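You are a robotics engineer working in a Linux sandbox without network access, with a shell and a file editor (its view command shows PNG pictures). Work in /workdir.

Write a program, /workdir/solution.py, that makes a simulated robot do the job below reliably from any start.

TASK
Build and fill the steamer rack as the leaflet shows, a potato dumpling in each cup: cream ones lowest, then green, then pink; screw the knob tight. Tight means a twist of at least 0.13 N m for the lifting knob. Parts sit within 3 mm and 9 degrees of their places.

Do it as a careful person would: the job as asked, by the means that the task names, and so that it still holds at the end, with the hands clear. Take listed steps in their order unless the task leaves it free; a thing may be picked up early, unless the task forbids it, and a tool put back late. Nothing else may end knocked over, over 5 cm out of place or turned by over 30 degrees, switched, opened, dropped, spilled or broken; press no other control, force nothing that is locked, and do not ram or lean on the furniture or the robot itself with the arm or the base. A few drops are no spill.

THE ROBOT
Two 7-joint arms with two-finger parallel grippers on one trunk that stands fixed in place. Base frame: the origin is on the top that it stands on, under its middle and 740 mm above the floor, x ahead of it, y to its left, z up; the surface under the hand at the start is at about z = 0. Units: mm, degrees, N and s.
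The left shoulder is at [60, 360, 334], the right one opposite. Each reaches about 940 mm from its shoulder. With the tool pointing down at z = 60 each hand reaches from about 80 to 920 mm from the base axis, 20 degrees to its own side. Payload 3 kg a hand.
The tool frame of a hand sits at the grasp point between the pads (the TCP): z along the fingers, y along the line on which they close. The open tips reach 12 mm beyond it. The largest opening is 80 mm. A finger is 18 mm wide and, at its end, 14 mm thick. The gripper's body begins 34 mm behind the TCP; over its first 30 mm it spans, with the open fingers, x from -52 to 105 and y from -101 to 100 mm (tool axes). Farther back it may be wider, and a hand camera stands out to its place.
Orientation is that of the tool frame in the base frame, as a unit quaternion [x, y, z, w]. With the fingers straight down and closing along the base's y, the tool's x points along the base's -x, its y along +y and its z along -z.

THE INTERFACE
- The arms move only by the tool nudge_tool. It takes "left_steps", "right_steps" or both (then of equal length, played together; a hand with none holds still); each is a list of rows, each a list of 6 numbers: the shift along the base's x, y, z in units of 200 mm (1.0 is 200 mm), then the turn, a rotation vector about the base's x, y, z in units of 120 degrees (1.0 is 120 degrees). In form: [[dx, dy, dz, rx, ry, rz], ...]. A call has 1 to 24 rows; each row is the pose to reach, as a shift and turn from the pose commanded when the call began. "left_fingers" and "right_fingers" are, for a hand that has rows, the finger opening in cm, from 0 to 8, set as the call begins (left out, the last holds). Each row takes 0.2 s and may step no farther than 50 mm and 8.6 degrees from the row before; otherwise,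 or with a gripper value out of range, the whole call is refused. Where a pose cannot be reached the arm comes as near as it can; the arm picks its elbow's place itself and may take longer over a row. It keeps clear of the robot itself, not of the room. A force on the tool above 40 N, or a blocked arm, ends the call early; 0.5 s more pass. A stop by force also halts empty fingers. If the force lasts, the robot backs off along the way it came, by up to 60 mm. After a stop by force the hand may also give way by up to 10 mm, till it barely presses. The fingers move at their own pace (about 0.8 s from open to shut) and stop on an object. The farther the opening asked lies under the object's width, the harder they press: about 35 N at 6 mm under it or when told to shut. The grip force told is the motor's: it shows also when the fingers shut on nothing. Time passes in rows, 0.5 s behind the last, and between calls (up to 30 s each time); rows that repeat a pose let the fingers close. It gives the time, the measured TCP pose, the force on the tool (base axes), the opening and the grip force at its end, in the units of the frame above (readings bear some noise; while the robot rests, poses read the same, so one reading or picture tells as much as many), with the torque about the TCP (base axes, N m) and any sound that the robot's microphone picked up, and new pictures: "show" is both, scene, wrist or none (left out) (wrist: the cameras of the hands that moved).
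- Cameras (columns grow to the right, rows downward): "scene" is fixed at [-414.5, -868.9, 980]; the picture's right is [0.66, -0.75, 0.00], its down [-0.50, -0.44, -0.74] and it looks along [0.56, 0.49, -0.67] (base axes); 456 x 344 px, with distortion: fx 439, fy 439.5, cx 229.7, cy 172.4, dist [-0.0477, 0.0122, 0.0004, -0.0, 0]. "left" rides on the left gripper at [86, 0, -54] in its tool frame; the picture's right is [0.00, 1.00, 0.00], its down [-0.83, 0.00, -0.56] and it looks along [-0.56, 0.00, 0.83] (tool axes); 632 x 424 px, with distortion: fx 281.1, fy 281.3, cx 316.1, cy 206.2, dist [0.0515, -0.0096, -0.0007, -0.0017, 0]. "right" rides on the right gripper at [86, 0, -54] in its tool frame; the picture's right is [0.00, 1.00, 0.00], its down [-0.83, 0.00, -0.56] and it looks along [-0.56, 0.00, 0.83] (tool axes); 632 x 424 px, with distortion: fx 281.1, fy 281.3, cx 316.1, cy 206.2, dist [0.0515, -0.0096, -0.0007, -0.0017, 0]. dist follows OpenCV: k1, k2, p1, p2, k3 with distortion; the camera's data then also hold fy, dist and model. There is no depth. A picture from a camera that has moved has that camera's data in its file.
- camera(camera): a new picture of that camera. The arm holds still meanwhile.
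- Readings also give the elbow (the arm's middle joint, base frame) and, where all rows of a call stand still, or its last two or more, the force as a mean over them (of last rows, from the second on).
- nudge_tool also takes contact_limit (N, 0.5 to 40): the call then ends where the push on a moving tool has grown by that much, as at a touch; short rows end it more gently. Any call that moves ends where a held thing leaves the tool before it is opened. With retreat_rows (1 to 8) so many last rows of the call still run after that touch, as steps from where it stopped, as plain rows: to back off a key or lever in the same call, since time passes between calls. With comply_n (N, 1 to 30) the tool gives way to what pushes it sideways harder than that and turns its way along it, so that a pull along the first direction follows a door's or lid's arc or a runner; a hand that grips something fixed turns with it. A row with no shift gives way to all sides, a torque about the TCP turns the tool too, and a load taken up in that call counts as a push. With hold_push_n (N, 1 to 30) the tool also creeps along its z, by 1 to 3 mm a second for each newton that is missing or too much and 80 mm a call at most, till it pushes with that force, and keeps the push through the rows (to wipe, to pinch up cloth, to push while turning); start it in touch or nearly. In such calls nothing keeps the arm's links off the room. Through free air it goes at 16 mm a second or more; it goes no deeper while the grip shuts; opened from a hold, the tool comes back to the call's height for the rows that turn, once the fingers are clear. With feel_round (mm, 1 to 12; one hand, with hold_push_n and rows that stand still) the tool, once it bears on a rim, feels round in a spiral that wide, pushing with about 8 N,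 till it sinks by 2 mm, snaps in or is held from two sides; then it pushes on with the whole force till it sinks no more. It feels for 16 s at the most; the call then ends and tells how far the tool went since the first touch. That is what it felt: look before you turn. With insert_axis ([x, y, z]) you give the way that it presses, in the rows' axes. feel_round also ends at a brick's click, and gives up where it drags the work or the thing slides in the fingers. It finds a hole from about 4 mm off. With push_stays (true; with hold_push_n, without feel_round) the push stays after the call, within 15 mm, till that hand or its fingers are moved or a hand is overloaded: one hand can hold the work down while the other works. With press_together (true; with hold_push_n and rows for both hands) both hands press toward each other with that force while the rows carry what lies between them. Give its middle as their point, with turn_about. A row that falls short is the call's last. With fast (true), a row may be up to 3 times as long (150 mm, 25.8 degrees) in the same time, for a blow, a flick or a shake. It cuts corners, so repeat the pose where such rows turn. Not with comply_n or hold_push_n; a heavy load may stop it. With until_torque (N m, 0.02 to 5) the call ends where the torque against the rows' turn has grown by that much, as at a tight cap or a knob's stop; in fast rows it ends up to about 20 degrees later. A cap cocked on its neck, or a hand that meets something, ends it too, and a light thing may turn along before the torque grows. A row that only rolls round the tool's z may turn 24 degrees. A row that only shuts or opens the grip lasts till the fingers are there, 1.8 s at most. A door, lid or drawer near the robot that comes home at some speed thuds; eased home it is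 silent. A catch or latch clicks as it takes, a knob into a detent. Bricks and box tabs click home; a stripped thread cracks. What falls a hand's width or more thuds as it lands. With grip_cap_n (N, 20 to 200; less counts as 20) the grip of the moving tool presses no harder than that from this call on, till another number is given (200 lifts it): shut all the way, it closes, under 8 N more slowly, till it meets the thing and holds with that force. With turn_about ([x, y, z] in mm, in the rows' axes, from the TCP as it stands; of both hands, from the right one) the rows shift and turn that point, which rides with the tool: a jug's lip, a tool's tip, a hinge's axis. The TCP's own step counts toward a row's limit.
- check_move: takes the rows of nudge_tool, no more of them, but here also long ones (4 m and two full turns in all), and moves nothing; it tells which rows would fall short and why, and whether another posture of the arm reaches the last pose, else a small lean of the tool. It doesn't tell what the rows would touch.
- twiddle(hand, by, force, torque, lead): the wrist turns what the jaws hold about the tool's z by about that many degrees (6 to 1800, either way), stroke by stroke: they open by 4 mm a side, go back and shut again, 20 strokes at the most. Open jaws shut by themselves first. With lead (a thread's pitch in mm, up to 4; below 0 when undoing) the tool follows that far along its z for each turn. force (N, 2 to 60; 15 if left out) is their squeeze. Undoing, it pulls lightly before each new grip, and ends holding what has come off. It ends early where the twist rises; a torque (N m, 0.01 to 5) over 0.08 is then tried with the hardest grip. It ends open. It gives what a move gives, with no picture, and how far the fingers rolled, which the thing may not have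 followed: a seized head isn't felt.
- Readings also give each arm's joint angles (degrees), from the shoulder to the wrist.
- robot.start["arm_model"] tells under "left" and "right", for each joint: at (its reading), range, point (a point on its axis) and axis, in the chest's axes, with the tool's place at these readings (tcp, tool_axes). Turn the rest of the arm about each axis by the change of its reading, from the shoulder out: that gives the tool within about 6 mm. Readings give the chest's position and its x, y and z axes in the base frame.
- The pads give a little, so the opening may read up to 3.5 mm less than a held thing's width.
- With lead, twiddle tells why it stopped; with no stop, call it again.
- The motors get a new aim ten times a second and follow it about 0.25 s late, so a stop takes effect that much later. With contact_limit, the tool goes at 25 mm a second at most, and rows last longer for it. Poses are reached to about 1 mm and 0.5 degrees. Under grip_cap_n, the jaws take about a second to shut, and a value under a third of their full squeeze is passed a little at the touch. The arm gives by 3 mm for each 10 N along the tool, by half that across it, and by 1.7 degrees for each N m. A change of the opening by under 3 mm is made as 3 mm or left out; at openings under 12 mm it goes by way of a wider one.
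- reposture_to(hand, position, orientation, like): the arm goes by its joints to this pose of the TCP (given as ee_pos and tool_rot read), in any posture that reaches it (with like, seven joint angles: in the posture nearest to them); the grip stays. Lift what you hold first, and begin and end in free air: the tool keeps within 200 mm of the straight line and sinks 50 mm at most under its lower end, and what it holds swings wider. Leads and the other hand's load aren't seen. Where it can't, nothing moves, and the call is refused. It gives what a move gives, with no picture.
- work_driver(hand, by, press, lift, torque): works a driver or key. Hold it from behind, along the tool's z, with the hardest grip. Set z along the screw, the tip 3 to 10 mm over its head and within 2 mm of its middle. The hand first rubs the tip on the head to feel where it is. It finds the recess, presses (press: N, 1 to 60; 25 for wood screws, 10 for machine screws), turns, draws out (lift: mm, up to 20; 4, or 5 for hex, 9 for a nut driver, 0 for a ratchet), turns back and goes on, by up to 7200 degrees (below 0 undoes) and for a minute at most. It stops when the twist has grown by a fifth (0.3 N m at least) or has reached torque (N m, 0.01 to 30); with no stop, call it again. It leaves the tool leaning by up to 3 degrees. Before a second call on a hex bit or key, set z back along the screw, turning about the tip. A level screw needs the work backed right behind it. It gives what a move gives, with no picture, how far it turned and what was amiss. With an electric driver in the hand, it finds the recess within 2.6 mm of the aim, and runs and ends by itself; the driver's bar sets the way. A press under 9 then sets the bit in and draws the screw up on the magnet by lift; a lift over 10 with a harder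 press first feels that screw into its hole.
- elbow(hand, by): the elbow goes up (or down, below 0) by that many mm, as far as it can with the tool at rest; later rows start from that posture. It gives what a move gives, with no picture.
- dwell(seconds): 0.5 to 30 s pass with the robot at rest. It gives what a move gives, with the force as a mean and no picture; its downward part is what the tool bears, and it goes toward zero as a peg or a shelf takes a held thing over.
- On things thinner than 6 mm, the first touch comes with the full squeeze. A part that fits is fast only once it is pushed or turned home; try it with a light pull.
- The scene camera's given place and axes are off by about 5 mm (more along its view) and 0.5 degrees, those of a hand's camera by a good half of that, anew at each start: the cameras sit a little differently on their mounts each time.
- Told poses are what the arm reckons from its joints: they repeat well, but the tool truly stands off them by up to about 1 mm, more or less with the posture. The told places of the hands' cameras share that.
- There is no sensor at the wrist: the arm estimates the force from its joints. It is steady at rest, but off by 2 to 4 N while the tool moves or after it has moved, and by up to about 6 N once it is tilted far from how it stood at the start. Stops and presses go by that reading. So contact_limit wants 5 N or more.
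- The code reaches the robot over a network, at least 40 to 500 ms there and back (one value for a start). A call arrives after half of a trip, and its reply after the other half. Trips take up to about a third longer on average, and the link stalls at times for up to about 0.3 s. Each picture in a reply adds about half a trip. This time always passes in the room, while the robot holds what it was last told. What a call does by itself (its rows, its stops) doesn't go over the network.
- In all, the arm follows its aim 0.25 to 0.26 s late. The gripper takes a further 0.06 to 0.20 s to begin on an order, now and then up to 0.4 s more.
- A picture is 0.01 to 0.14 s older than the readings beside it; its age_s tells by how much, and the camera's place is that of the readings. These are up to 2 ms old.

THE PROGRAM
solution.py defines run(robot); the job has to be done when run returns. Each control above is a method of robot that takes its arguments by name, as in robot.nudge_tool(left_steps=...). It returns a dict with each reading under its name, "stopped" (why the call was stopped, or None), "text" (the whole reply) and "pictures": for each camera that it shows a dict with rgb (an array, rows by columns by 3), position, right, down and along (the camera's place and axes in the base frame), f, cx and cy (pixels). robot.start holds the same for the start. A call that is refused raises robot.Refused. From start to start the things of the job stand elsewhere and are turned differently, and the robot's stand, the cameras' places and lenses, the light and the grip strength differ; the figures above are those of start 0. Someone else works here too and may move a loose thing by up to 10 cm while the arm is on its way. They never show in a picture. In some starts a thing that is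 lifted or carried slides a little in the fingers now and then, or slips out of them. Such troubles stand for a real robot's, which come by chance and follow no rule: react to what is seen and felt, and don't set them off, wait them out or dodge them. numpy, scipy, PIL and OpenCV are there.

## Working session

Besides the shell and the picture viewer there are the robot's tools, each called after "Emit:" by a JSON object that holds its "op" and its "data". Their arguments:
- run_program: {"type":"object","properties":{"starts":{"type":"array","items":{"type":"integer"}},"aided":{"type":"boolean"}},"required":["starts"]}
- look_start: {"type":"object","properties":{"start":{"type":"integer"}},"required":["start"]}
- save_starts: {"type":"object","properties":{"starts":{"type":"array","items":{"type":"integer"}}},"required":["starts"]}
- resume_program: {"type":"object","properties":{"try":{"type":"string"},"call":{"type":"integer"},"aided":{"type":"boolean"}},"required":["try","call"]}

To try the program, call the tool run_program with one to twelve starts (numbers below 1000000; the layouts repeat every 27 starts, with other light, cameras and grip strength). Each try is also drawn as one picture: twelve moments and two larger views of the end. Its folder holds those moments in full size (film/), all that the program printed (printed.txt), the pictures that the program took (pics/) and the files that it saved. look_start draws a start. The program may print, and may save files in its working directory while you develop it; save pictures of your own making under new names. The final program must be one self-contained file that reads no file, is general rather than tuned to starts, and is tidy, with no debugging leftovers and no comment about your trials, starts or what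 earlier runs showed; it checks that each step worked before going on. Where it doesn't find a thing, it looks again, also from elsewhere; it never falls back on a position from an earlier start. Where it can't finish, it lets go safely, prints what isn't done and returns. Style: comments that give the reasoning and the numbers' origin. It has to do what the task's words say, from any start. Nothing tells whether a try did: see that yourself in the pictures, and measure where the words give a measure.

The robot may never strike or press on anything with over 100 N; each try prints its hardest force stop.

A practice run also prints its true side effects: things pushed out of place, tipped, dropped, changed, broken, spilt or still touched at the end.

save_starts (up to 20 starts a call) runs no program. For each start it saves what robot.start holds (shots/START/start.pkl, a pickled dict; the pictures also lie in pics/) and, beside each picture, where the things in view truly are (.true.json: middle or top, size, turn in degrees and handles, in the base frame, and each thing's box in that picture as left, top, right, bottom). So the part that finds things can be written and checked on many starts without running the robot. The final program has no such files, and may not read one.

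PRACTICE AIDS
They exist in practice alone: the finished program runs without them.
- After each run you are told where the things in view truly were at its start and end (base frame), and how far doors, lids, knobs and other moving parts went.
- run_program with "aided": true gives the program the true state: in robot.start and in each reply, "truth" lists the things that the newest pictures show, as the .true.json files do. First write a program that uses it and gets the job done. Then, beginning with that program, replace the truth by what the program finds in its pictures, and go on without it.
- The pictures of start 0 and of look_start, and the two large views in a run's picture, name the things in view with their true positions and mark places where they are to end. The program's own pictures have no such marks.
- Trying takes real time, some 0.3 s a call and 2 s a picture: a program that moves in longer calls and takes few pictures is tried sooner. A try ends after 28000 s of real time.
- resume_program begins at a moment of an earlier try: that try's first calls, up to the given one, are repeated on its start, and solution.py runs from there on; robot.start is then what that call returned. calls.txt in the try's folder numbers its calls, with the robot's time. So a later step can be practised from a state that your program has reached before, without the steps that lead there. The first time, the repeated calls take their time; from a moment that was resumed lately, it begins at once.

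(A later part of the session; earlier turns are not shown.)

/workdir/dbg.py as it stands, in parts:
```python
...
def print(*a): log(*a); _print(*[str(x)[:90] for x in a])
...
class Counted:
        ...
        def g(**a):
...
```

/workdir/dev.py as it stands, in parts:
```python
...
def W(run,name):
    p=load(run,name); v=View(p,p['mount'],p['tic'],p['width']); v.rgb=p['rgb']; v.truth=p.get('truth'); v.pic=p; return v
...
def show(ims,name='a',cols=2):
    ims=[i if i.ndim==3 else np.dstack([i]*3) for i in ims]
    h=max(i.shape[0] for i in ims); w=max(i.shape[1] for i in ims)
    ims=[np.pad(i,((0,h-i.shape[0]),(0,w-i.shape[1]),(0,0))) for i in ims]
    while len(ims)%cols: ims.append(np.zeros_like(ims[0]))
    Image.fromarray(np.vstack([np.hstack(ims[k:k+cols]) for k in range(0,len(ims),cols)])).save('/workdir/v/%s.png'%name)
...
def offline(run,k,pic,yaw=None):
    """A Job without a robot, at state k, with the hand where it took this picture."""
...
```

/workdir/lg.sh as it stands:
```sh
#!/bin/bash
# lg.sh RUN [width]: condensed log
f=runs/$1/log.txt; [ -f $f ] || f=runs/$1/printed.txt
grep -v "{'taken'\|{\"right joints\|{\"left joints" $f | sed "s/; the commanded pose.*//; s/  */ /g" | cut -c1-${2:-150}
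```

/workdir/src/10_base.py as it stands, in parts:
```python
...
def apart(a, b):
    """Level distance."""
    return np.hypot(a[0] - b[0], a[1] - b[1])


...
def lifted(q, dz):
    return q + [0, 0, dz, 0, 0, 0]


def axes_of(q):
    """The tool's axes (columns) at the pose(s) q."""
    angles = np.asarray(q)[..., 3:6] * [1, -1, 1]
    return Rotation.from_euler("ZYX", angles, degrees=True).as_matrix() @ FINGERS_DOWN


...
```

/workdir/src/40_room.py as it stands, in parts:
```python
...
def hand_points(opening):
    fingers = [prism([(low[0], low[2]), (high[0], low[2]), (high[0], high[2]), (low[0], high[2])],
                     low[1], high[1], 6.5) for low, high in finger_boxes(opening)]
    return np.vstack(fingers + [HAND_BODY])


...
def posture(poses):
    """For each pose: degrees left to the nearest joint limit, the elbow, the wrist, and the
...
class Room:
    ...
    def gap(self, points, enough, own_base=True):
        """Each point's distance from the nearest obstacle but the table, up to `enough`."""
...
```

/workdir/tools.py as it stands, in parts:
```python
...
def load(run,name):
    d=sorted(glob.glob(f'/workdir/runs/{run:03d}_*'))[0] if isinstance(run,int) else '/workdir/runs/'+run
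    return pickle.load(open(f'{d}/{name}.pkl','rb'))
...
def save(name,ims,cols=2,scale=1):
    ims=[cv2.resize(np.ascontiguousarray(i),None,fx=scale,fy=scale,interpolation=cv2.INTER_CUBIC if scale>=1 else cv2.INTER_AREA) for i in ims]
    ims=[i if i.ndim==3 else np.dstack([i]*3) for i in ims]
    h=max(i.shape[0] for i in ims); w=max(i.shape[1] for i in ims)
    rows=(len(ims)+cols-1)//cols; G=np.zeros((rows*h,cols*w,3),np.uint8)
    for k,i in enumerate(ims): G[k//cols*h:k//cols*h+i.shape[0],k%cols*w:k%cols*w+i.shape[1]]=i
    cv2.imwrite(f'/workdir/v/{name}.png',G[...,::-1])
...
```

View /workdir/runs/032_start60/film.png

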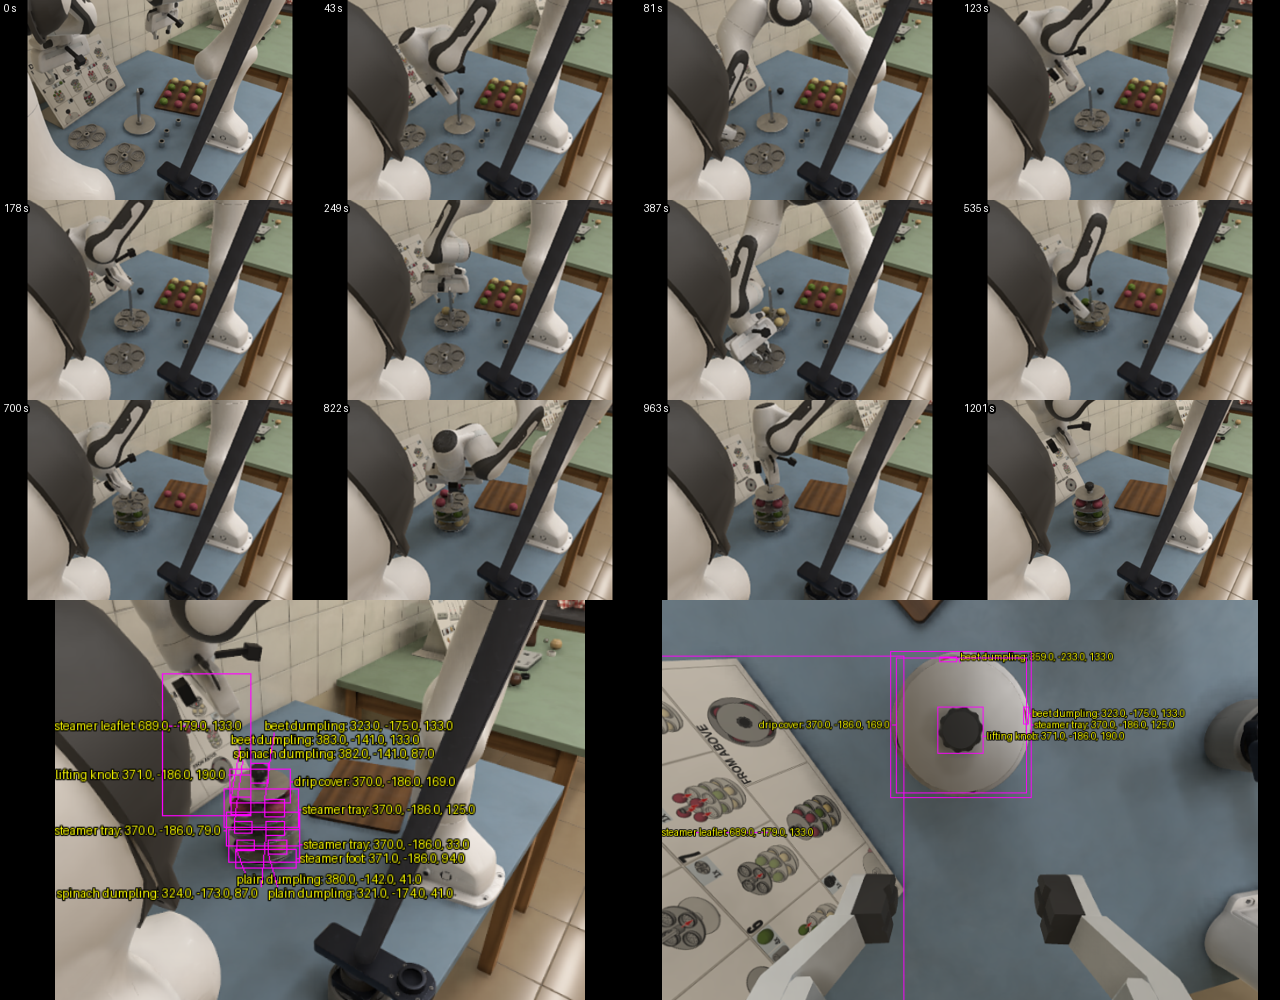

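```bash
cd /workdir; python - <<'E'
import pickle,numpy as np
s=pickle.load(open('shots/0/start.pkl','rb')); p=s['pictures']['scene']
def ray(u,v): return np.array(p['along'])+(u-p['cx'])/p['f']*np.array(p['right'])+(v-p['cy'])/p['f']*np.array(p['down'])
for uv in ((70,195),(64,198),(76,191),(0,80),(0,68),(0,95),(85,210),(110,207),(62,215)):
    d=ray(*uv); e=np.array(p['position']); print(uv,(e+d*(0-e[1])/d[1]).round())
from PIL import Image
Image.fromarray(p['rgb'][20:280,:200]).resize((800,1040),Image.BICUBIC).save('v/a.png')
E
```

```text
(70, 195) [-72.   0. 155.]
(64, 198) [-90.   0. 157.]
(76, 191) [-53.   0. 156.]
(0, 80) [-131.    0.  527.]
(0, 68) [-123.    0.  550.]
(0, 95) [-142.    0.  496.]
(85, 210) [-45.   0.  75.]
(110, 207) [31.  0. 28.]
(62, 215) [-110.    0.  107.]
```

View /workdir/v/a.png

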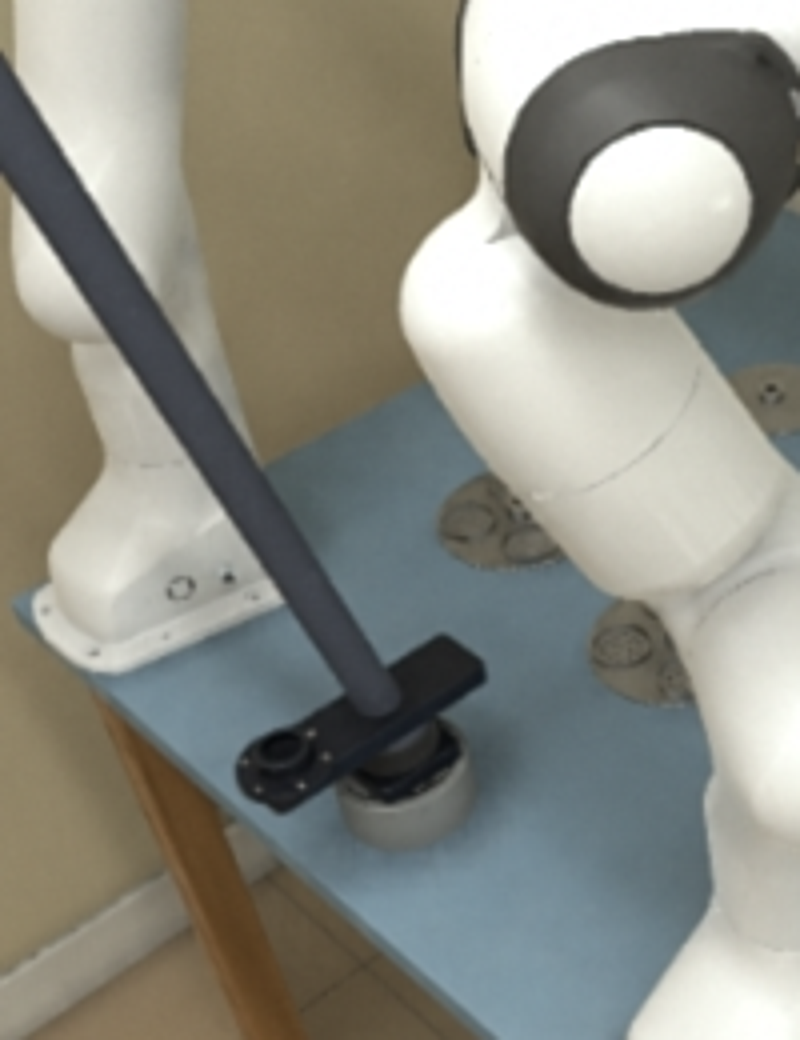

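```bash
cd /workdir; python - <<'E'
import pickle,numpy as np,cv2
s=pickle.load(open('shots/0/start.pkl','rb')); p=s['pictures']['scene']
K=np.array([[p['f'],0,p['cx']],[0,p['fy'],p['cy']],[0,0,1]])
def ray(u,v):
    n=cv2.undistortPoints(np.array([[[u/4,20+v/4]]],float),K,np.array(p['dist']))[0,0]
    return np.array(p['along'])+n[0]*np.array(p['right'])+n[1]*np.array(p['down'])
e=np.array(p['position'])
for uv in ((408,800),(342,810),(475,780)):
    d=ray(*uv); print('z0',uv,(e+d*(0-e[2])/d[2]).round())
for uv in ((375,700),(465,652),(260,785),(0,110),(0,55),(0,170),(200,420)):
    d=ray(*uv); print(uv,(e+d*(0-e[1])/d[1]).round())
E
```

```text
z0 (408, 800) [-7.  1.  0.]
z0 (342, 810) [-46.  29.   0.]
z0 (475, 780) [ 40. -21.   0.]
(375, 700) [-10.   0. 108.]
(465, 652) [ 68.   0. 100.]
(260, 785) [-107.    0.   99.]
(0, 110) [-114.    0.  595.]
(0, 55) [-105.    0.  620.]
(0, 170) [-124.    0.  566.]
(200, 420) [-66.   0. 381.]
```

```bash
cd /workdir; cat > t21.py <<'E'
from dev import *
for s in (58,73,65):
    fs=sorted(glob.glob('runs/032_start%d/state*.pkl'%s))
    for f in (fs[0],fs[-1]):
        st=pickle.load(open(f,'rb')); print(s,f[-6:-4],[(t['kind'],t['at'].round()[:2]) for t in st['things'] if t['kind'] in('tray','lid')])
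E
python t21.py; ./lg.sh 032_start58 | grep -A12 "^# 14" | head -40; python - <<'E'
import sys; sys.path.insert(0,'/workdir')
from dev import *
show([W('032_start58',n).rgb for n in ('091','103')]+[W('032_start73',n).rgb for n in ('102','114')])
E
```

```text
58 00 [('lid', array([473., 207.])), ('tray', array([466., -18.])), ('tray', array([275., -21.])), ('tray', array([213., 172.]))]
58 23 [('lid', array([472., 208.])), ('tray', array([214., 172.]))]
73 00 [('lid', array([468., 168.])), ('tray', array([459., -12.])), ('tray', array([231., 180.])), ('tray', array([246., -17.]))]
73 25 [('lid', array([469., 169.])), ('tray', array([231., 181.]))]
65 00 [('lid', array([421., 166.])), ('tray', array([455., -19.])), ('tray', array([257., -22.])), ('tray', array([202., 190.]))]
65 19 [('lid', array([420., 166.])), ('tray', array([201., 189.]))]
# 14 tray call 411 pic 99 t 752.8 cpu 54
 post [-0.1 -0.1 0. ] -0.37
Looking again: the tray is not where it was
# 15 tray call 423 pic 103 t 768.7 cpu 55
 post [0. 0.1 0. ] 0.4
 cup green 1.36
 cup green 1.06
 cup green 0.35
 cup green 2.69
# 16 tray call 447 pic 111 t 806.2 cpu 60
 post [0. 0. 0.] -0.5
Looking again: the tray is not where it was
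# 17 tray call 459 pic 115 t 821.9 cpu 62
```

View /workdir/v/a.png

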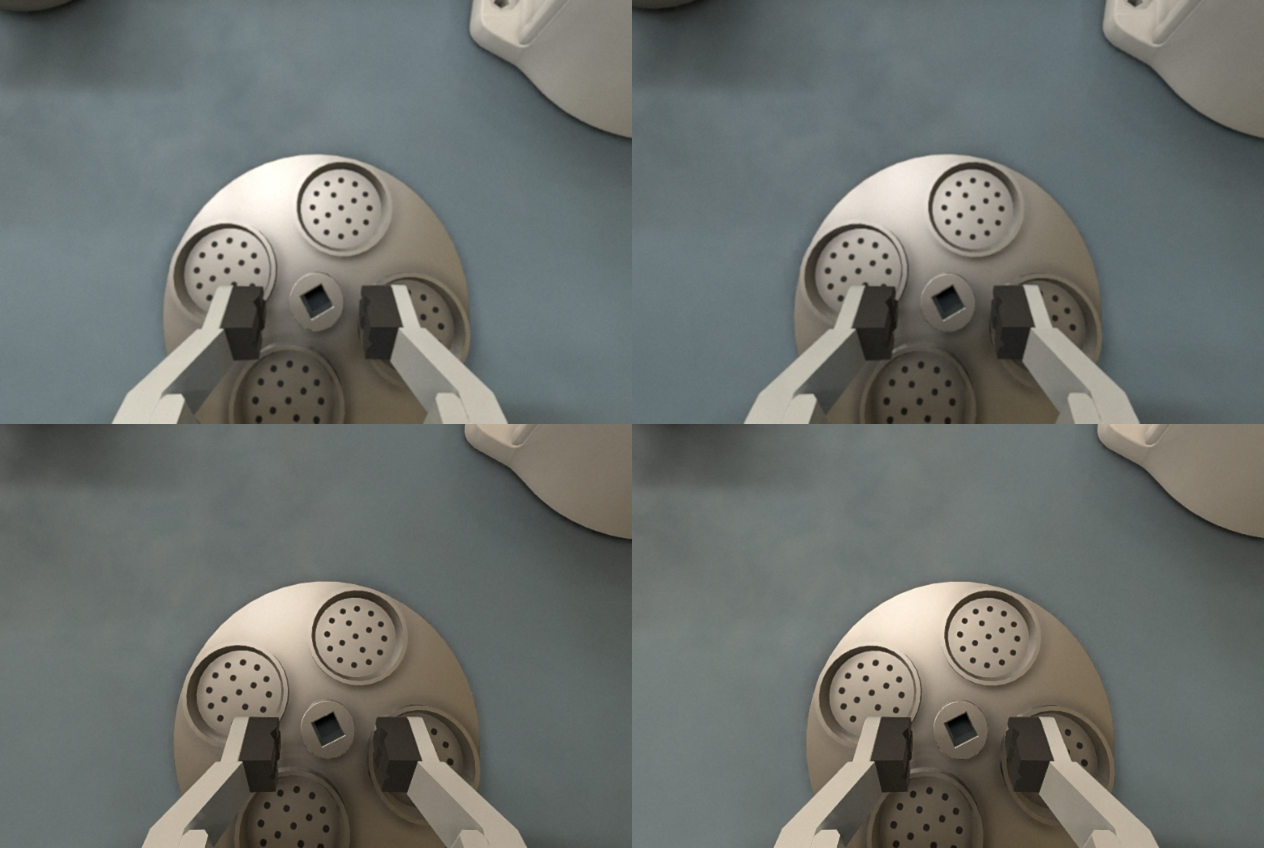

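```bash
cd /workdir; ./lg.sh 032_start57 | head -32; echo; ./lg.sh 032_start62 | head -60; cut -c1-420 runs/032_start62/refused.txt | head -3
```

```text
 post [-0.2 -0.3 0. ] -18.05
# 0 tray call 28 pic 9 t 41.8 cpu 9
 stand [ 380.37 -217.11 0. ] [ 379.07 -204.38 0. ] 44.05 35.19
 post [0.2 0.1 0. ] 0.07
 post [0.1 0.2 0. ] 0.04
 seen tray [463.99 -27.68 0.37] [ 1.21 -0.07 0.37] -5.29
 seen tray [463.9 -27.63 0.43] [-0.09 0.05 0.43] -5.31
 grip [464.18 -24.64 22. 84.69 -45. 0. ] [ 0.22 0.54 -0.4 ] 24.1 44.3 11.0
 in hand [ 0.57 0.73 -0.77] [-0.08 -0.01 0.12]
 lowest [ 381.7 -202.59 97.38 26.28 -45.32 -0.06] 51
 in hand [-0.98 -0.55 -3.42] [ 0.32 -1.07 3.59]
 in hand [ 0.01 -0.01 -0.04] [-0.01 0.07 0.01]
 stud [array([ -0.01, -0.16, 189. ])] [ -0.81 0.09 177.75]
 in hand [-0.09 -0.02 0.06] [-0.1 0.25 0.06]
 wiggled None [ -0.28 -0.27 167.71] [-2.4 0.2 -1.3]
 lowered None [-0.18 0.23 75.51] [-4.4 0.7 -0.8]
Looking again: the tray is not on its seat
# 1 tray call 85 pic 23 t 122.7 cpu 13
Looking again: the rack is not where it was
# 2 tray call 88 pic 24 t 125.1 cpu 13
Looking again: the rack is not where it was
# 3 tray call 91 pic 25 t 127.9 cpu 13
Looking again: the rack is not where it was
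# 4 tray call 94 pic 26 t 131.1 cpu 14
Looking again: the rack is not where it was
# 5 tray call 97 pic 27 t 135.0 cpu 14
Looking again: the rack is not where it was
# 6 tray call 100 pic 28 t 139.4 cpu 14
Not done: the leaflet's steps from the tray on.

 post [-1. -0.4 0. ] -8.26
# 0 tray call 28 pic 9 t 36.0 cpu 9
 stand [ 343.54 -199.44 0. ] [ 352.58 -177.18 0. ] 40.26 7.8
 POST? None
 post [-0.8 0.7 0. ] -0.51
 post [0.1 0.2 0. ] -0.13
 seen tray [274.39 -19.95 0.18] [-0.72 0.4 0.18] 7.97
 seen tray [274.52 -19.93 0.15] [0.13 0.02 0.15] 7.98
 grip [277.49 -19.51 22. 7.98 -45. 0. ] [-0.19 0.21 0.2 ] 24.3 29.7 11.0
 in hand [-0.03 -0.6 -0.46] [-0.06 -0.14 -0.01]
 lowest [ 291.31 -187.93 97.65 31.52 -44.93 0.09] 51
 in hand [ 0.01 -0.01 -0.01] [ 0.03 0.01 -0.01]
 in hand [0. 0. 0.03] [ 0.01 -0.05 0. ]
 stud [array([ -0.03, -0.64, 189. ])] [ -0.14 -0.81 177.48]
 in hand [0.08 0.05 0.02] [ 0.18 -0.23 0.02]
 wiggled None [ 0.01 0.4 168.19] [ 1. 2.9 -1.5]
 lowered None [ 0.23 0.49 75.68] [ 1. 4.8 -0.8]
 seated [ 0.55 0.03 -0.25] 0.51 0.15
# 1 tube call 100 pic 28 t 119.3 cpu 15
 rings [-0.42 0.78 -2.22] 2.32 0.5
 seen tube [ 191.27 -141.53 28. ] [ 0.23 -0.3 28. ] 0.0
 grip [ 191.27 -141.53 21. 125. -22. 0. ] [0.43 0.63 0.5 ] 22.8 29.7 5.79
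 rings 2.1
 in hand [0.56 1.89 0.92] [0. 0. 0.]
 aside [ 558.04 -541.27 0. ] 119.07 [ 557.02 -540.52 20.58 5.09 -22.07 0.23] 11.0
 rings [ 1.26 -0.38 -1.54] 2.19 1.89
 seen tube [ 558.93 -541.67 28. ] [ 1.05 -0.3 28. ] 0.0
 grip [ 562.86 -542.37 22. -10. -45. 0. ] [-0.06 -0.23 0.2 ] 21.9 30.5 11.0
 rings 1.88
 in hand [-1. -0.95 -1.14] [0. 0. 0.]
 lowest [ 289.95 -186.01 95.34 69.9 -44.99 -0.08] 30
 rings 1.95
 in hand [0.01 0.01 1.13] [0. 0. 0.]
 rings 1.98
 in hand [ 0.07 0.12 -0.76] [0. 0. 0.]
 stud [array([ 0.23, 0.17, 189. ])] [ -0.42 -0.05 175.51]
 rings 1.98
 in hand [0. 0.06 0. ] [0. 0. 0.]
 wiggled None [ -0.14 1.01 168.6 ] [1.4 4.1 2.3]
 lowered None [-0.11 0.65 72.31] [-3.2 6.3 4.1]
Looking again: there is no clear way
# 2 tube call 153 pic 35 t 184.6 cpu 20
 post [-0.1 0.4 0. ] -0.01
Looking again: there is no clear way
# 3 tube call 194 pic 42 t 209.6 cpu 26
 post [-0.2 0.1 0. ] 0.17
Looking again: there is no clear way
# 4 tube call 231 pic 49 t 233.3 cpu 31
 post [ 0.6 -0.2 0. ] 0.34
Looking again: there is no clear way
# 5 tube call 268 pic 56 t 259.1 cpu 36
 post [-0.6 0.2 0. ] -0.92
Looking again: there is no clear way
# 6 tube call 309 pic 63 t 285.8 cpu 42
 post [0.1 0. 0. ] 0.72
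Looking again: there is no clear way
# 7 tube call 346 pic 70 t 309.3 cpu 47
Not done: the leaflet's steps from the tube on.
138 right hand would fall short: row 22, 23, 24 (row 22: the arm would meet the robot's body; short by 16.0 mm and 0.0 degrees; no clear posture reaches the last pose from here; it does with the tool turned by [-15.0, 4.0, 0.0] degrees about the base axes)
139 right hand would fall short: row 22, 23, 24 (row 22: the arm would meet the robot's body; short by 17.0 mm and 0.0 degrees; no clear posture reaches the last pose from here; it does with the tool turned by [-15.0, 4.0, 0.0] degrees about the base axes)
140 right hand would fall short: row 22, 23, 24 (row 22: the arm would meet the robot's body; short by 17.0 mm and 0.0 degrees; no clear posture reaches the last pose from here; it does with the tool turned by [-15.0, 4.0, 0.0] degrees about the base axes)
```

```bash
cd /workdir; ./lg.sh 032_start80 | grep -v "in hand\|stud\|wiggled\|dots\|margins\| cup " | head -90
```

```text
 post [-0.9 -1.3 0. ] -0.82
# 0 tray call 28 pic 9 t 36.8 cpu 9
 stand [ 327.84 -199.89 0. ] [ 379.24 -183.04 0. ] 29.82 24.62
 post [-0.9 0.7 0. ] -0.84
 post [0.1 0.1 0. ] 0.17
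 seen tray [459.77 -10.35 0.68] [-0.61 2.04 0.68] -14.32
 seen tray [459.91 -10.51 0.39] [ 0.13 -0.16 0.39] -14.33
 grip [460.65 -7.61 22. 75.67 -45. 0. ] [-0.25 0.51 -0.2 ] 24.3 37.5 11.0
 lowest [ 381.76 -181.02 95.43 28.31 -44.98 -0.04] 51
 lowered None [ 0.59 0.41 75.3 ] [4.5 0. 0. ]
 seated [ 0.66 -0.03 -0.16] 0.61 0.01
# 1 tube call 91 pic 23 t 117.3 cpu 13
 rings [ 0.23 -1.23 0.49] 2.37 0.69
 seen tube [ 229.26 -189.13 28. ] [ 0.22 -1.13 28. ] 0.0
 grip [ 228.39 -184.2 23. 100. -38. 0. ] [0.61 0.3 0.6 ] 21.4 37.0 2.18
 ! 99 nudge_tool 129.9 {'stopped': 'stopped in row 6 (right hand): the held thing left the tool
Looking again: the tube has slipped out of the fingers
# 2 tube call 99 pic 24 t 129.9 cpu 14
 post [0.2 0.6 0. ] 0.36
# 3 tube call 124 pic 32 t 159.9 cpu 19
 rings [-0.24 -1.26 -1.51] 2.68 0.97
 seen tube [ 196.52 -139.63 28. ] [-0.45 -1.28 28. ] 0.0
 grip [ 200.38 -138.6 22. 15. -45. 0. ] [ 0.62 -0.5 -0.3 ] 22.2 36.9 7.56
 rings 2.17
 lowest [ 380.89 -179.42 97.07 55.31 -45.29 0.29] 33
 rings 1.98
 rings 2.09
 rings 2.01
 lowered None [ 0.16 -0.14 75.11] [ 4.8 -3.2 1.3]
# 4 cream call 149 pic 38 t 199.9 cpu 21
 plan 0 [ 336.16 -556.7 10. ] [ 335.57 -556.54 33.06 -15. -25. 0. ] [ 390.87 -137.84 64.18 35. -25. 0. ]
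 seen cream [ 339. -555.48 10. ] [2.84 1.22 0. ] 0.0
 ! 156 nudge_tool 214.6 {'stopped': 'stopped in row 3 (right hand): the held thing left the tool
 grip [ 338.41 -555.32 33.06 -15. -25. 0. ] [-0.31 0.12 0.04] 36.8 1.7 8.38
# 5 cream call 173 pic 43 t 237.6 cpu 26
 plan 2 [ 403.55 -531.74 10. ] [ 402.98 -531.54 33.06 -20. -25. 0. ] [ 365.46 -228.21 64.18 -65. -25. 0. ]
 seen cream [ 406.77 -531.15 10. ] [3.22 0.59 0. ] 0.0
 grip [ 406.2 -530.95 33.06 -20. -25. 0. ] [ 0.2 -0.15 -0.26] 37.0 1.8 8.38
# 6 cream call 194 pic 48 t 270.2 cpu 30
 plan 1 [ 268.43 -581.59 10. ] [ 267.84 -581.44 33.06 -15. -25. 0. ] [ 333.26 -170.8 64.18 125. -25. 0. ]
 seen cream [ 271.46 -580.18 10. ] [3.04 1.42 0. ] 0.0
 ! 203 nudge_tool 284.8 {'stopped': 'stopped in row 3 (right hand): the held thing left the tool
 grip [ 270.88 -580.02 33.06 -15. -25. 0. ] [-0.48 -0.38 0.54] 36.4 0.9 8.38
# 7 cream call 218 pic 53 t 305.1 cpu 33
 plan 3 [ 221.94 -452.68 10. ] [ 222.5 -452.95 33.22 -25. -35. 0. ] [ 424.73 -195.69 64.49 25. -35. 0. ]
 seen cream [ 224.03 -452.37 10. ] [2.09 0.32 0. ] 0.0
 grip [ 224.59 -452.63 33.22 -25. -35. 0. ] [-0.29 -0.07 -0.12] 36.8 1.5 6.07
# 8 tray call 242 pic 59 t 341.5 cpu 35
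 post [-0.3 1. 0. ] 0.96
 seen tray [278.02 201.05 -0.05] [-1.25 -1.21 -0.05] 10.11
 seen tray [278.11 201.18 -0.07] [ 0.08 0.13 -0.07] 10.13
 grip [281.06 201.71 22. 10.13 -45. 0. ] [ 0.04 -0.51 -0.1 ] 24.3 36.8 11.0
 lowest [ 380.7 -181.36 97.18 29.58 -45.03 0.06] 6
 lowered None [ 0.51 -0. 76.31] [5. 2.1 1.1]
 seated [ 0.22 0.09 -0.18] -0.03 0.08
# 9 tube call 286 pic 69 t 398.8 cpu 38
 rings [ 0.81 -1.47 -1. ] 2.49 1.28
 seen tube [ 165.59 -225.86 28. ] [ 0.75 -1.58 28. ] 0.0
 grip [ 166.96 -222.1 22. 70. -45. 0. ] [0.24 0. 0.3 ] 21.4 36.8 8.59
 rings 2.37
 lowest [ 382.13 -181.28 109.93 29.73 -45.13 -0.4 ] 0
 rings 2.03
 rings 2.06
 rings 2.14
 lowered None [ 0.28 0.02 89.37] [-1.2 0.1 6.5]
# 10 green call 313 pic 75 t 440.6 cpu 39
 plan 2 [ 335.17 -340.02 10. ] [ 334.78 -339.56 33.06 -50. -25. 0. ] [ 365.59 -228.07 110.18 -65. -25. 0. ]
 seen green [ 336.16 -340.21 10. ] [ 1. -0.19 0. ] 0.0
 grip [ 335.77 -339.75 33.06 -50. -25. 0. ] [0.13 0.25 0.14] 36.9 2.3 8.38
# 11 green call 335 pic 80 t 473.9 cpu 44
 plan 3 [ 313.45 -492.72 10. ] [ 312.87 -492.56 33.06 -15. -25. 0. ] [ 423.55 -195.69 110.18 20. -25. 0. ]
 seen green [ 315.54 -491.73 10. ] [2.08 0.99 0. ] 0.0
 ! 342 nudge_tool 487.7 {'stopped': 'stopped in row 3 (right hand): the held thing left the tool
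 grip [ 314.95 -491.57 33.06 -15. -25. 0. ] [ 0.15 -0.43 0.64] 37.0 0.8 8.38
# 12 green call 358 pic 85 t 508.2 cpu 48
 plan 0 [ 245.29 -516.66 10. ] [ 245.9 -516.76 33.22 -10. -35. 0. ] [ 391.19 -136.64 110.49 70. -35. 0. ]
 seen green [ 247.64 -516.37 10. ] [2.34 0.28 0. ] 0.0
 ! 365 nudge_tool 521.4 {'stopped': 'stopped in row 3 (right hand): the held thing left the tool
 grip [ 248.24 -516.48 33.22 -10. -35. 0. ] [ 0.46 -0.22 0.28] 36.4 0.8 8.23
 NO DOTS
# 13 green call 380 pic 90 t 541.6 cpu 50
 plan 1 [ 381.34 -468.09 10. ] [ 380.75 -467.93 33.06 -15. -25. 0. ] [ 333.06 -170.85 110.18 125. -25. 0. ]
 seen green [ 383.09 -467.19 10. ] [1.75 0.9 0. ] 0.0
 grip [ 382.51 -467.03 33.06 -15. -25. 0. ] [ 0.49 -0.67 -0.26] 37.0 1.4 8.38
# 14 tray call 408 pic 96 t 580.9 cpu 53
 post [0. 0.5 0. ] -0.51
 seen tray [273.64 -19.63 0.19] [-2.62 1.48 0.19] 7.77
 seen tray [273.56 -19.87 0.01] [-0.08 -0.24 0.01] 7.76
Looking again: the fingers met something beside the tray
# 15 tray call 426 pic 101 t 598.3 cpu 54
```

```bash
cd /workdir; ./lg.sh 032_start80 | grep -v "in hand\|stud\|wiggled\|dots\|margins\| cup " | sed -n 90,125p;  awk '$1>=94 && $1<=101 {print $1,$2,$3,$4,$5,"w",$20,$21,"F",$22,$23,$24}' runs/032_start80/arm.txt; python - <<'E'
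import sys; sys.path.insert(0,'/workdir')
from dev import *
show([W('032_start80',n).rgb for n in ('024','025','101')]+[W('032_start57',n).rgb for n in ('023',)])
E
```

```text
# 15 tray call 426 pic 101 t 598.3 cpu 54
 post [-0.2 0. 0. ] -0.32
# 16 tray call 450 pic 109 t 625.4 cpu 59
 post [-0.1 0.1 0. ] -0.29
 seen tray [275.4 -21.55 -1.62] [-0.31 -1.64 -1.62] 7.7
 seen tray [275.12 -21.44 -1.67] [-0.29 0.11 -1.67] 7.67
Looking again: the fingers met something beside the tray
# 17 tray call 467 pic 114 t 642.1 cpu 61
 post [0.2 0.1 0. ] 0.07
# 18 tray call 491 pic 122 t 669.5 cpu 66
 post [ 0. -0.1 0. ] 0.09
 seen tray [273.6 -20.39 0.23] [-2. -0.03 0.23] 7.76
 seen tray [273.82 -20.36 -0. ] [ 0.22 0.03 -0. ] 7.77
Looking again: the fingers met something beside the tray
# 19 tray call 510 pic 127 t 688.8 cpu 68
 post [-0.3 -0.1 0. ] -0.1
# 20 tray call 535 pic 135 t 718.9 cpu 73
 post [0.2 0.1 0. ] -0.2
Looking again: there is no clear way
# 21 tray call 544 pic 138 t 724.5 cpu 75
 post [-0.1 0.2 0. ] 0.22
# 22 tray call 568 pic 146 t 752.6 cpu 81
 post [0. 0.1 0. ] 0.17
 seen tray [274.13 -20.53 -0.62] [-3.09 0.43 -0.62] 7.74
 seen tray [273.2 -19.65 -0.51] [-0.93 0.89 -0.51] 7.89
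 grip [273.2 -19.65 19. 97.89 15. 0. ] [0.3 0.05 1.7 ] 24.1 37.2 11.0
 aside [271.31 93.15 0. ] 120.0 [271.59 94.2 21.14 105.06 14.93 -0.3 ] 11.0
Looking again: there is no clear way
# 23 tray call 589 pic 152 t 776.2 cpu 84
 post [0.2 0. 0. ] 0.01
# 24 tray call 617 pic 160 t 813.4 cpu 89
 post [-0.2 0. 0. ] -0.18
 seen tray [272.86 -18.99 -0.64] [-1.74 0.76 -0.64] 7.72
 seen tray [272.02 -18.35 -0.41] [-0.85 0.65 -0.41] 7.82
 grip [272.02 -18.35 19. 97.82 15. 0. ] [0.38 0.05 1.4 ] 24.3 37.0 11.0
 aside [271.31 93.15 0. ] 120.0 [271.13 94.15 20.94 135.18 15.31 -0.23] 11.0
94.000 122.700 227.600 -183.500 55.500 w 40.200 0.000 F -0.900 -0.800 1.400
96.000 124.500 228.700 -183.900 34.500 w 40.200 0.000 F -0.800 0.100 1.100
97.000 126.500 229.000 -183.900 23.700 w 40.200 0.000 F -0.300 0.300 0.600
98.000 128.000 229.000 -183.900 23.600 w 21.400 37.000 F -0.300 0.200 0.400
99.000 129.900 228.600 -184.100 58.400 w 0.000 27.600 F -0.200 -1.300 -1.500
100.000 131.400 228.600 -184.000 58.400 w 34.000 0.100 F -0.200 -1.400 -1.600
```

View /workdir/v/a.png

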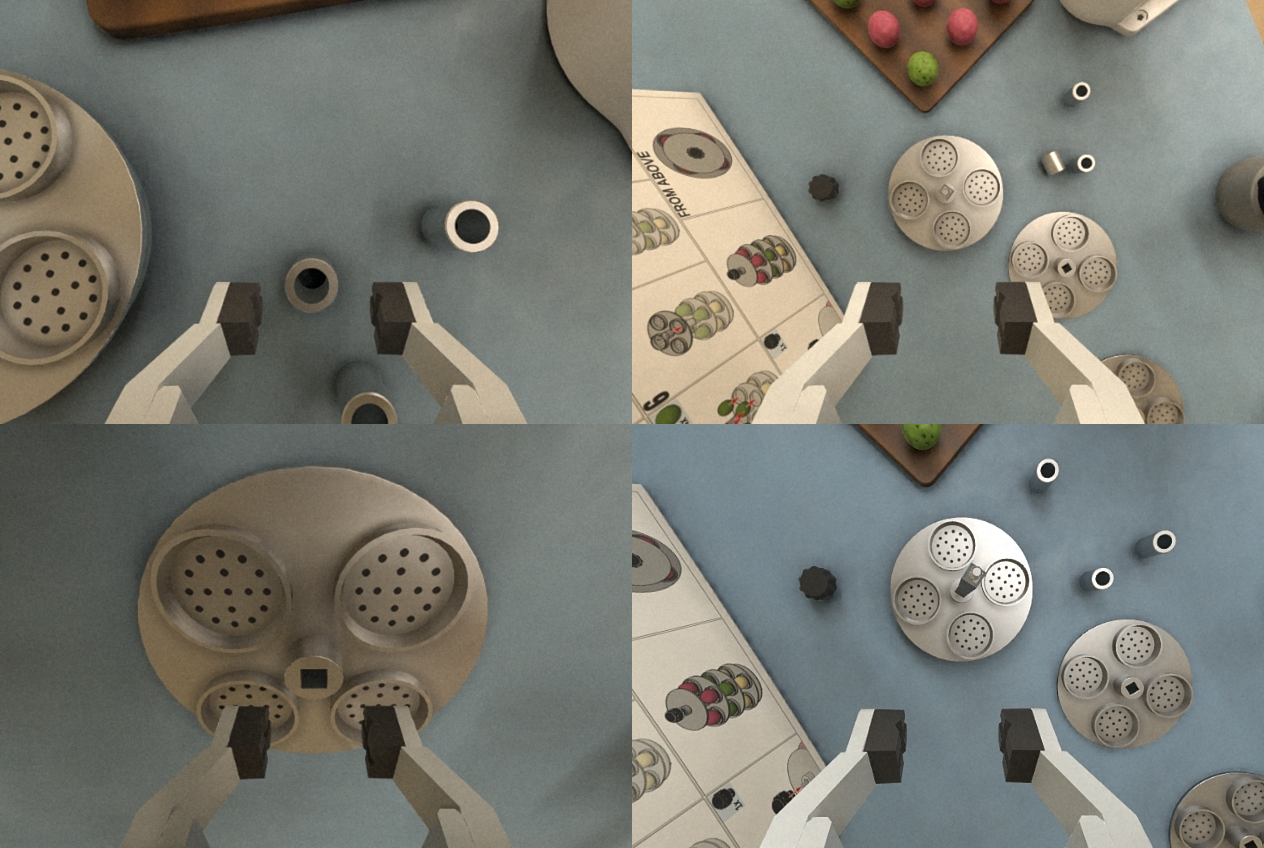

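```bash
cd /workdir; awk '$1>=419 && $1<=428 || $1>=461 && $1<=468 {print $1,$2,"p",$3,$4,$5,"q",$10,$11,$12,$13,$14,$15,$16,"w",$20,$21,"F",$22,$23,$24}' runs/032_start80/arm.txt; sed -n '424,427p' runs/032_start80/calls.txt | cut -c1-400; cat > t22.py <<'E'
from dev import *
job=offline('032_start80',15,'101'); print(job.hand.pose, job.rack.post, job.rack.parts)
q=job.hand.pose; q=lifted(q,-20)
room=job.room([t for t in job.things if t.kind=='tray'][0])
sp,el,wr,si=posture(q[None]); print(sp,el,wr,si)
for k,(a) in enumerate(np.linspace(wr[0],el[0],9)[:5]): print(a, a+70*si[0], apart(a+70*si[0],job.rack.post))
pts=hand_points(34)@axes_of(q).T+q[:3]; print(room.gap(pts,100).min())
print([(t.kind,t.at) for t in job.things])
E
python t22.py
```

```text
420.000 592.400 p 276.300 -20.700 48.600 q 21.300 18.300 28.300 152.100 -37.200 14.200 -5.300 w 34.000 0.000 F -0.900 2.200 1.200
423.000 594.700 p 273.800 -19.700 49.100 q 19.900 18.600 29.900 151.900 -38.600 15.000 -11.900 w 34.000 0.100 F -0.200 0.300 -0.600
425.000 596.500 p 273.000 -19.900 29.000 q 23.900 22.500 24.700 150.200 -43.700 13.000 -8.000 w 34.000 0.100 F 0.100 0.400 0.500
426.000 598.300 p 273.400 -19.300 22.800 q 25.900 23.500 22.400 149.700 -45.800 12.000 -6.100 w 34.000 0.100 F 0.300 0.100 2.100
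428.000 602.100 p 397.800 -142.600 307.300 q -9.100 -8.700 46.900 127.600 -8.500 86.600 -26.500 w 34.000 0.200 F 0.300 1.200 -1.100
461.000 636.400 p 275.700 -20.200 48.800 q -69.400 -23.200 137.500 150.100 52.100 19.600 19.800 w 34.000 0.100 F 0.300 2.500 2.200
464.000 638.700 p 275.400 -21.500 49.600 q -70.100 -22.600 138.000 150.500 51.100 19.300 13.100 w 34.000 0.000 F -0.600 1.700 1.300
466.000 640.400 p 275.000 -21.700 28.900 q -75.100 -26.200 144.200 148.600 58.800 17.600 6.900 w 34.000 0.000 F -0.100 0.600 0.800
467.000 642.100 p 274.800 -21.600 21.500 q -74.300 -28.300 144.000 147.500 62.600 18.400 4.300 w 34.000 0.300 F -1.500 0.700 2.500
424 594.7 s camera
425 596.5 s nudge_tool
426 598.3 s nudge_tool
427 598.5 s check_move
[272.97 -18.22  48.88  97.93  -0.15  -0.16] [ 378.41 -182.42    0.  ] ['tray', 'tube', 'tray', 'tube']
[11.] [[ 154.27 -204.72  605.41]] [[225.61 -92.34 235.89]] [[-0.85  0.53 -0.  ]]
[225.61 -92.34 235.89] [166.29 -55.18 235.63] 247.35910449784143
[ 216.69 -106.39  282.08] [157.37 -69.22 281.82] 248.3381264594305
[ 207.77 -120.44  328.27] [148.46 -83.27 328.01] 250.42126505365695
[ 198.85 -134.49  374.46] [139.54 -97.32 374.2 ] 253.58131120225605
[ 189.94 -148.53  420.65] [ 130.62 -111.36  420.39] 257.7786633011442
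24.326705542187398
[('pink', array([ 358.44, -403.96,   10.  ])), ('pink', array([ 290.67, -428.18,   10.  ])), ('lid', array([565.78, 166.26,   0.  ])), ('pink', array([ 267.38, -364.42,   10.  ])), ('tray', array([273.56, -19.87,   0.  ])), ('knob', array([ 521.61, -265.84,    0.  ])), ('pink', array([ 199.88, -388.64,   10.  ]))]
```

```bash
cd /workdir; ./lg.sh 032_start60 130 | awk '/^# 10 /,/^# 15 /' ; python - <<'E'
import numpy as np,glob
for f in sorted(glob.glob('/workdir/runs/032*/arm.txt')):
    a=np.loadtxt(f); w,g=a[:,19],a[:,20]
    idx=[k for k in range(1,len(a)-2) if abs(w[k-1]-52)<1 and w[k]<45 and a[k,4]<45 and a[k,4]>28 and a[k,3]<-300]
    print(f[-15:-8],'max',g.max(),' '.join('%.1f/%.1f>%.1f'%(w[k],g[k],w[k+1]) for k in idx))
E
```

```text
# 10 green call 298 pic 74 t 465.9 cpu 40
 margins [7.61 7.56 7.85 7.72]
 plan 3 [ 316.92 -531.84 10. ] [ 316.33 -531.69 33.06 -15. -25. 0. ] [ 414.43 -200.41 110.18 20. -25. 0. ]
 seen green [ 318.29 -531.53 10. ] [1.37 0.32 0. ] 0.0
 ! 305 nudge_tool 482.0 {'stopped': 'stopped in row 2 (right hand): the held thing left the tool
 grip [ 317.7 -531.37 33.06 -15. -25. 0. ] [-0.3 -0.13 0.44] 36.0 2.4 8.38
 in hand [-1.11 -1.83 0. ] [0. 0. 0.]
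 in hand [-0.1 0.97 0. ] [0. 0. 0.]
 dots [-0.27 0.39 3.3 ]
 in hand [ 0.24 -0.69 0. ] [0. 0. 0.]
 cup green 0.64
# 11 green call 320 pic 79 t 502.6 cpu 45
 margins [7.39 7.74 7.72]
 plan 0 [ 341.08 -379.76 10. ] [ 341.43 -379.26 33.22 55. -35. 0. ] [ 383.01 -140.84 110.49 70. -35. 0. ]
 seen green [ 341.35 -379.06 10. ] [0.27 0.7 0. ] 0.0
 ! 327 nudge_tool 517.1 {'stopped': 'stopped in row 2 (right hand): the held thing left the tool
 grip [ 341.71 -378.56 33.22 55. -35. 0. ] [ 0.59 -0.44 -0.42] 36.2 0.2 8.23
 in hand [ 1.99 -0.52 0. ] [0. 0. 0.]
 in hand [0.16 0.33 0. ] [0. 0. 0.]
 dots [-0.45 0.17 3.3 ]
 in hand [-0.1 0.13 0. ] [0. 0. 0.]
 cup green 0.66
 cup green 1.36
# 12 green call 346 pic 84 t 543.7 cpu 49
 margins [7.38 7.72]
 plan 2 [ 248.47 -555.23 10. ] [ 247.92 -554.98 33.06 -25. -25. 0. ] [ 355.96 -231.86 110.18 -65. -25. 0. ]
 seen green [ 250.24 -555.11 10. ] [1.77 0.12 0. ] 0.0
 ! 354 nudge_tool 561.2 {'stopped': 'stopped in row 3 (right hand): the held thing left the tool
 grip [ 249.69 -554.86 33.06 -25. -25. 0. ] [ 0.01 0.16 -0.06] 36.5 0.8 8.38
 in hand [-1.3 -0.6 0. ] [0. 0. 0.]
 in hand [ 0.25 -0.29 0. ] [0. 0. 0.]
 dots [-0.08 0.06 3.3 ]
 in hand [-0.09 -0.1 0. ] [0. 0. 0.]
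 cup green 1.21
 cup green 1.1
# 13 green call 369 pic 89 t 581.9 cpu 52
 margins [7.38]
 plan 1 [ 385.42 -508.58 10. ] [ 384.83 -508.42 33.06 -15. -25. 0. ] [ 324.36 -174.11 110.18 125. -25. 0. ]
 seen green [ 386.34 -508.2 10. ] [0.93 0.38 0. ] 0.0
 ! 376 nudge_tool 594.0 {'stopped': 'stopped in row 3 (right hand): the held thing left the tool
 grip [ 385.76 -508.04 33.06 -15. -25. 0. ] [0.04 0.34 0.14] 36.5 1.1 8.38
 in hand [-0.64 -0.67 0. ] [0. 0. 0.]
 in hand [-0.24 0.03 0. ] [0. 0. 0.]
 dots [-0.41 0.16 3.3 ]
 in hand [-0.3 -0.31 0. ] [0. 0. 0.]
 cup green 0.72
 cup green 0.73
 cup green 1.95
 cup green 1.48
 cup green 0.32
 cup green 2.91
 cup green 2.5
# 14 tray call 396 pic 95 t 622.2 cpu 54
 post [ 0.1 -0.2 0. ] -0.01
 seen tray [271.35 183.37 0.2 ] [0.04 1.08 0.2 ] 14.83
 seen tray [271.2 183.16 0.06] [-0.15 -0.21 0.06] 14.82
 grip [274.1 183.92 22. 14.82 -45. 0. ] [ 0.6 -0.42 0. ] 24.2 40.7 11.0
 in hand [ 0.94 -1.32 -0.03] [-0.25 0.89 0.04]
 lowest [ 371.38 -185.05 138.08 28.86 -44.03 0.06] 0
 in hand [ 0.01 -0.01 0.03] [ 0.05 -0.02 -0.01]
 in hand [-0.01 0. -0.06] [-0.1 0.08 0. ]
 stud [array([ -0.13, 0.03, 189. ])] [ -0.36 0.15 176.4 ]
 in hand [0.11 0.02 0.37] [ 0.5 -0.69 -0.01]
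 wiggled None [ 0.48 0.13 167.77] [ 1.2 -0.9 -0.4]
 lowered None [ 0.84 -0.06 117.27] [3.8 1.2 2.3]
 seated [-0.33 0.29 -0.01] 0.29 0.11
# 15 tube call 432 pic 105 t 673.7 cpu 56
start54 max 43.6 32.2/4.4>36.4 36.8/1.7>36.8 36.0/0.4>36.4 35.3/2.2>35.3 36.0/1.0>36.4 35.3/2.9>35.3 36.8/1.9>36.8 35.7/2.0>35.7 36.0/1.9>36.0 36.0/2.1>36.0 35.7/2.6>35.7 35.7/1.2>35.7
start55 max 37.6 
start57 max 44.3 
start58 max 23.6 31.9/11.0>37.2 36.3/1.9>36.3 37.0/1.8>37.0 36.3/2.1>36.3 37.2/1.9>37.1 36.4/1.2>36.4 37.0/1.9>37.0 36.3/1.9>36.3
start59 max 35.9 36.8/0.1>37.1 33.1/1.8>37.1 35.4/2.3>35.4 36.8/0.1>36.8 36.5/2.3>36.5 37.1/1.6>37.1 36.0/2.0>37.1 35.1/1.3>35.1 36.5/1.2>36.5 37.1/1.5>37.1 37.7/1.8>36.5 36.8/1.2>36.8
start60 max 41.9 36.5/1.6>36.5 35.5/2.0>35.2 34.5/3.0>36.8 35.8/2.5>35.8 36.0/2.3>36.0 30.0/12.3>36.2 36.5/1.3>36.5 35.5/2.1>36.5 30.5/14.4>36.5 35.0/3.6>35.0 35.5/1.7>35.5 35.0/3.4>35.0
start62 max 30.7 
start64 max 38.9 36.5/1.6>36.5 36.7/0.6>36.7 34.6/4.4>30.8 35.9/1.7>35.9 34.8/4.2>36.5 37.0/0.9>37.0 36.5/1.4>36.5 36.7/1.2>36.7 36.7/1.7>36.7 36.7/0.6>36.7 35.6/2.5>35.6 36.7/0.2>37.0
start65 max 37.7 36.9/1.6>36.9 36.1/3.0>36.1 35.9/3.4>35.9 36.7/2.4>36.5
start68 max 39.7 36.8/1.8>36.8 34.5/3.0>36.8 36.0/2.7>36.0 35.7/2.0>35.7 36.8/1.6>36.8 35.4/2.1>36.5 36.8/1.5>36.8 36.0/2.9>36.0 36.8/2.0>36.8 36.0/2.3>36.0 36.0/2.5>36.0 35.4/2.0>35.4
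start73 max 33.8 36.1/1.6>36.0 35.3/2.8>35.2 36.7/1.8>36.7 36.0/1.8>35.9 36.5/1.2>37.1 36.8/1.3>36.8 35.9/2.3>35.9 36.0/2.4>36.0
start80 max 37.7 36.8/1.2>36.8 37.0/1.5>37.0 30.4/12.6>36.4 36.9/1.2>36.8 36.8/1.8>36.9 32.9/21.3>31.9 30.8/13.5>36.4 37.0/1.4>37.0
```

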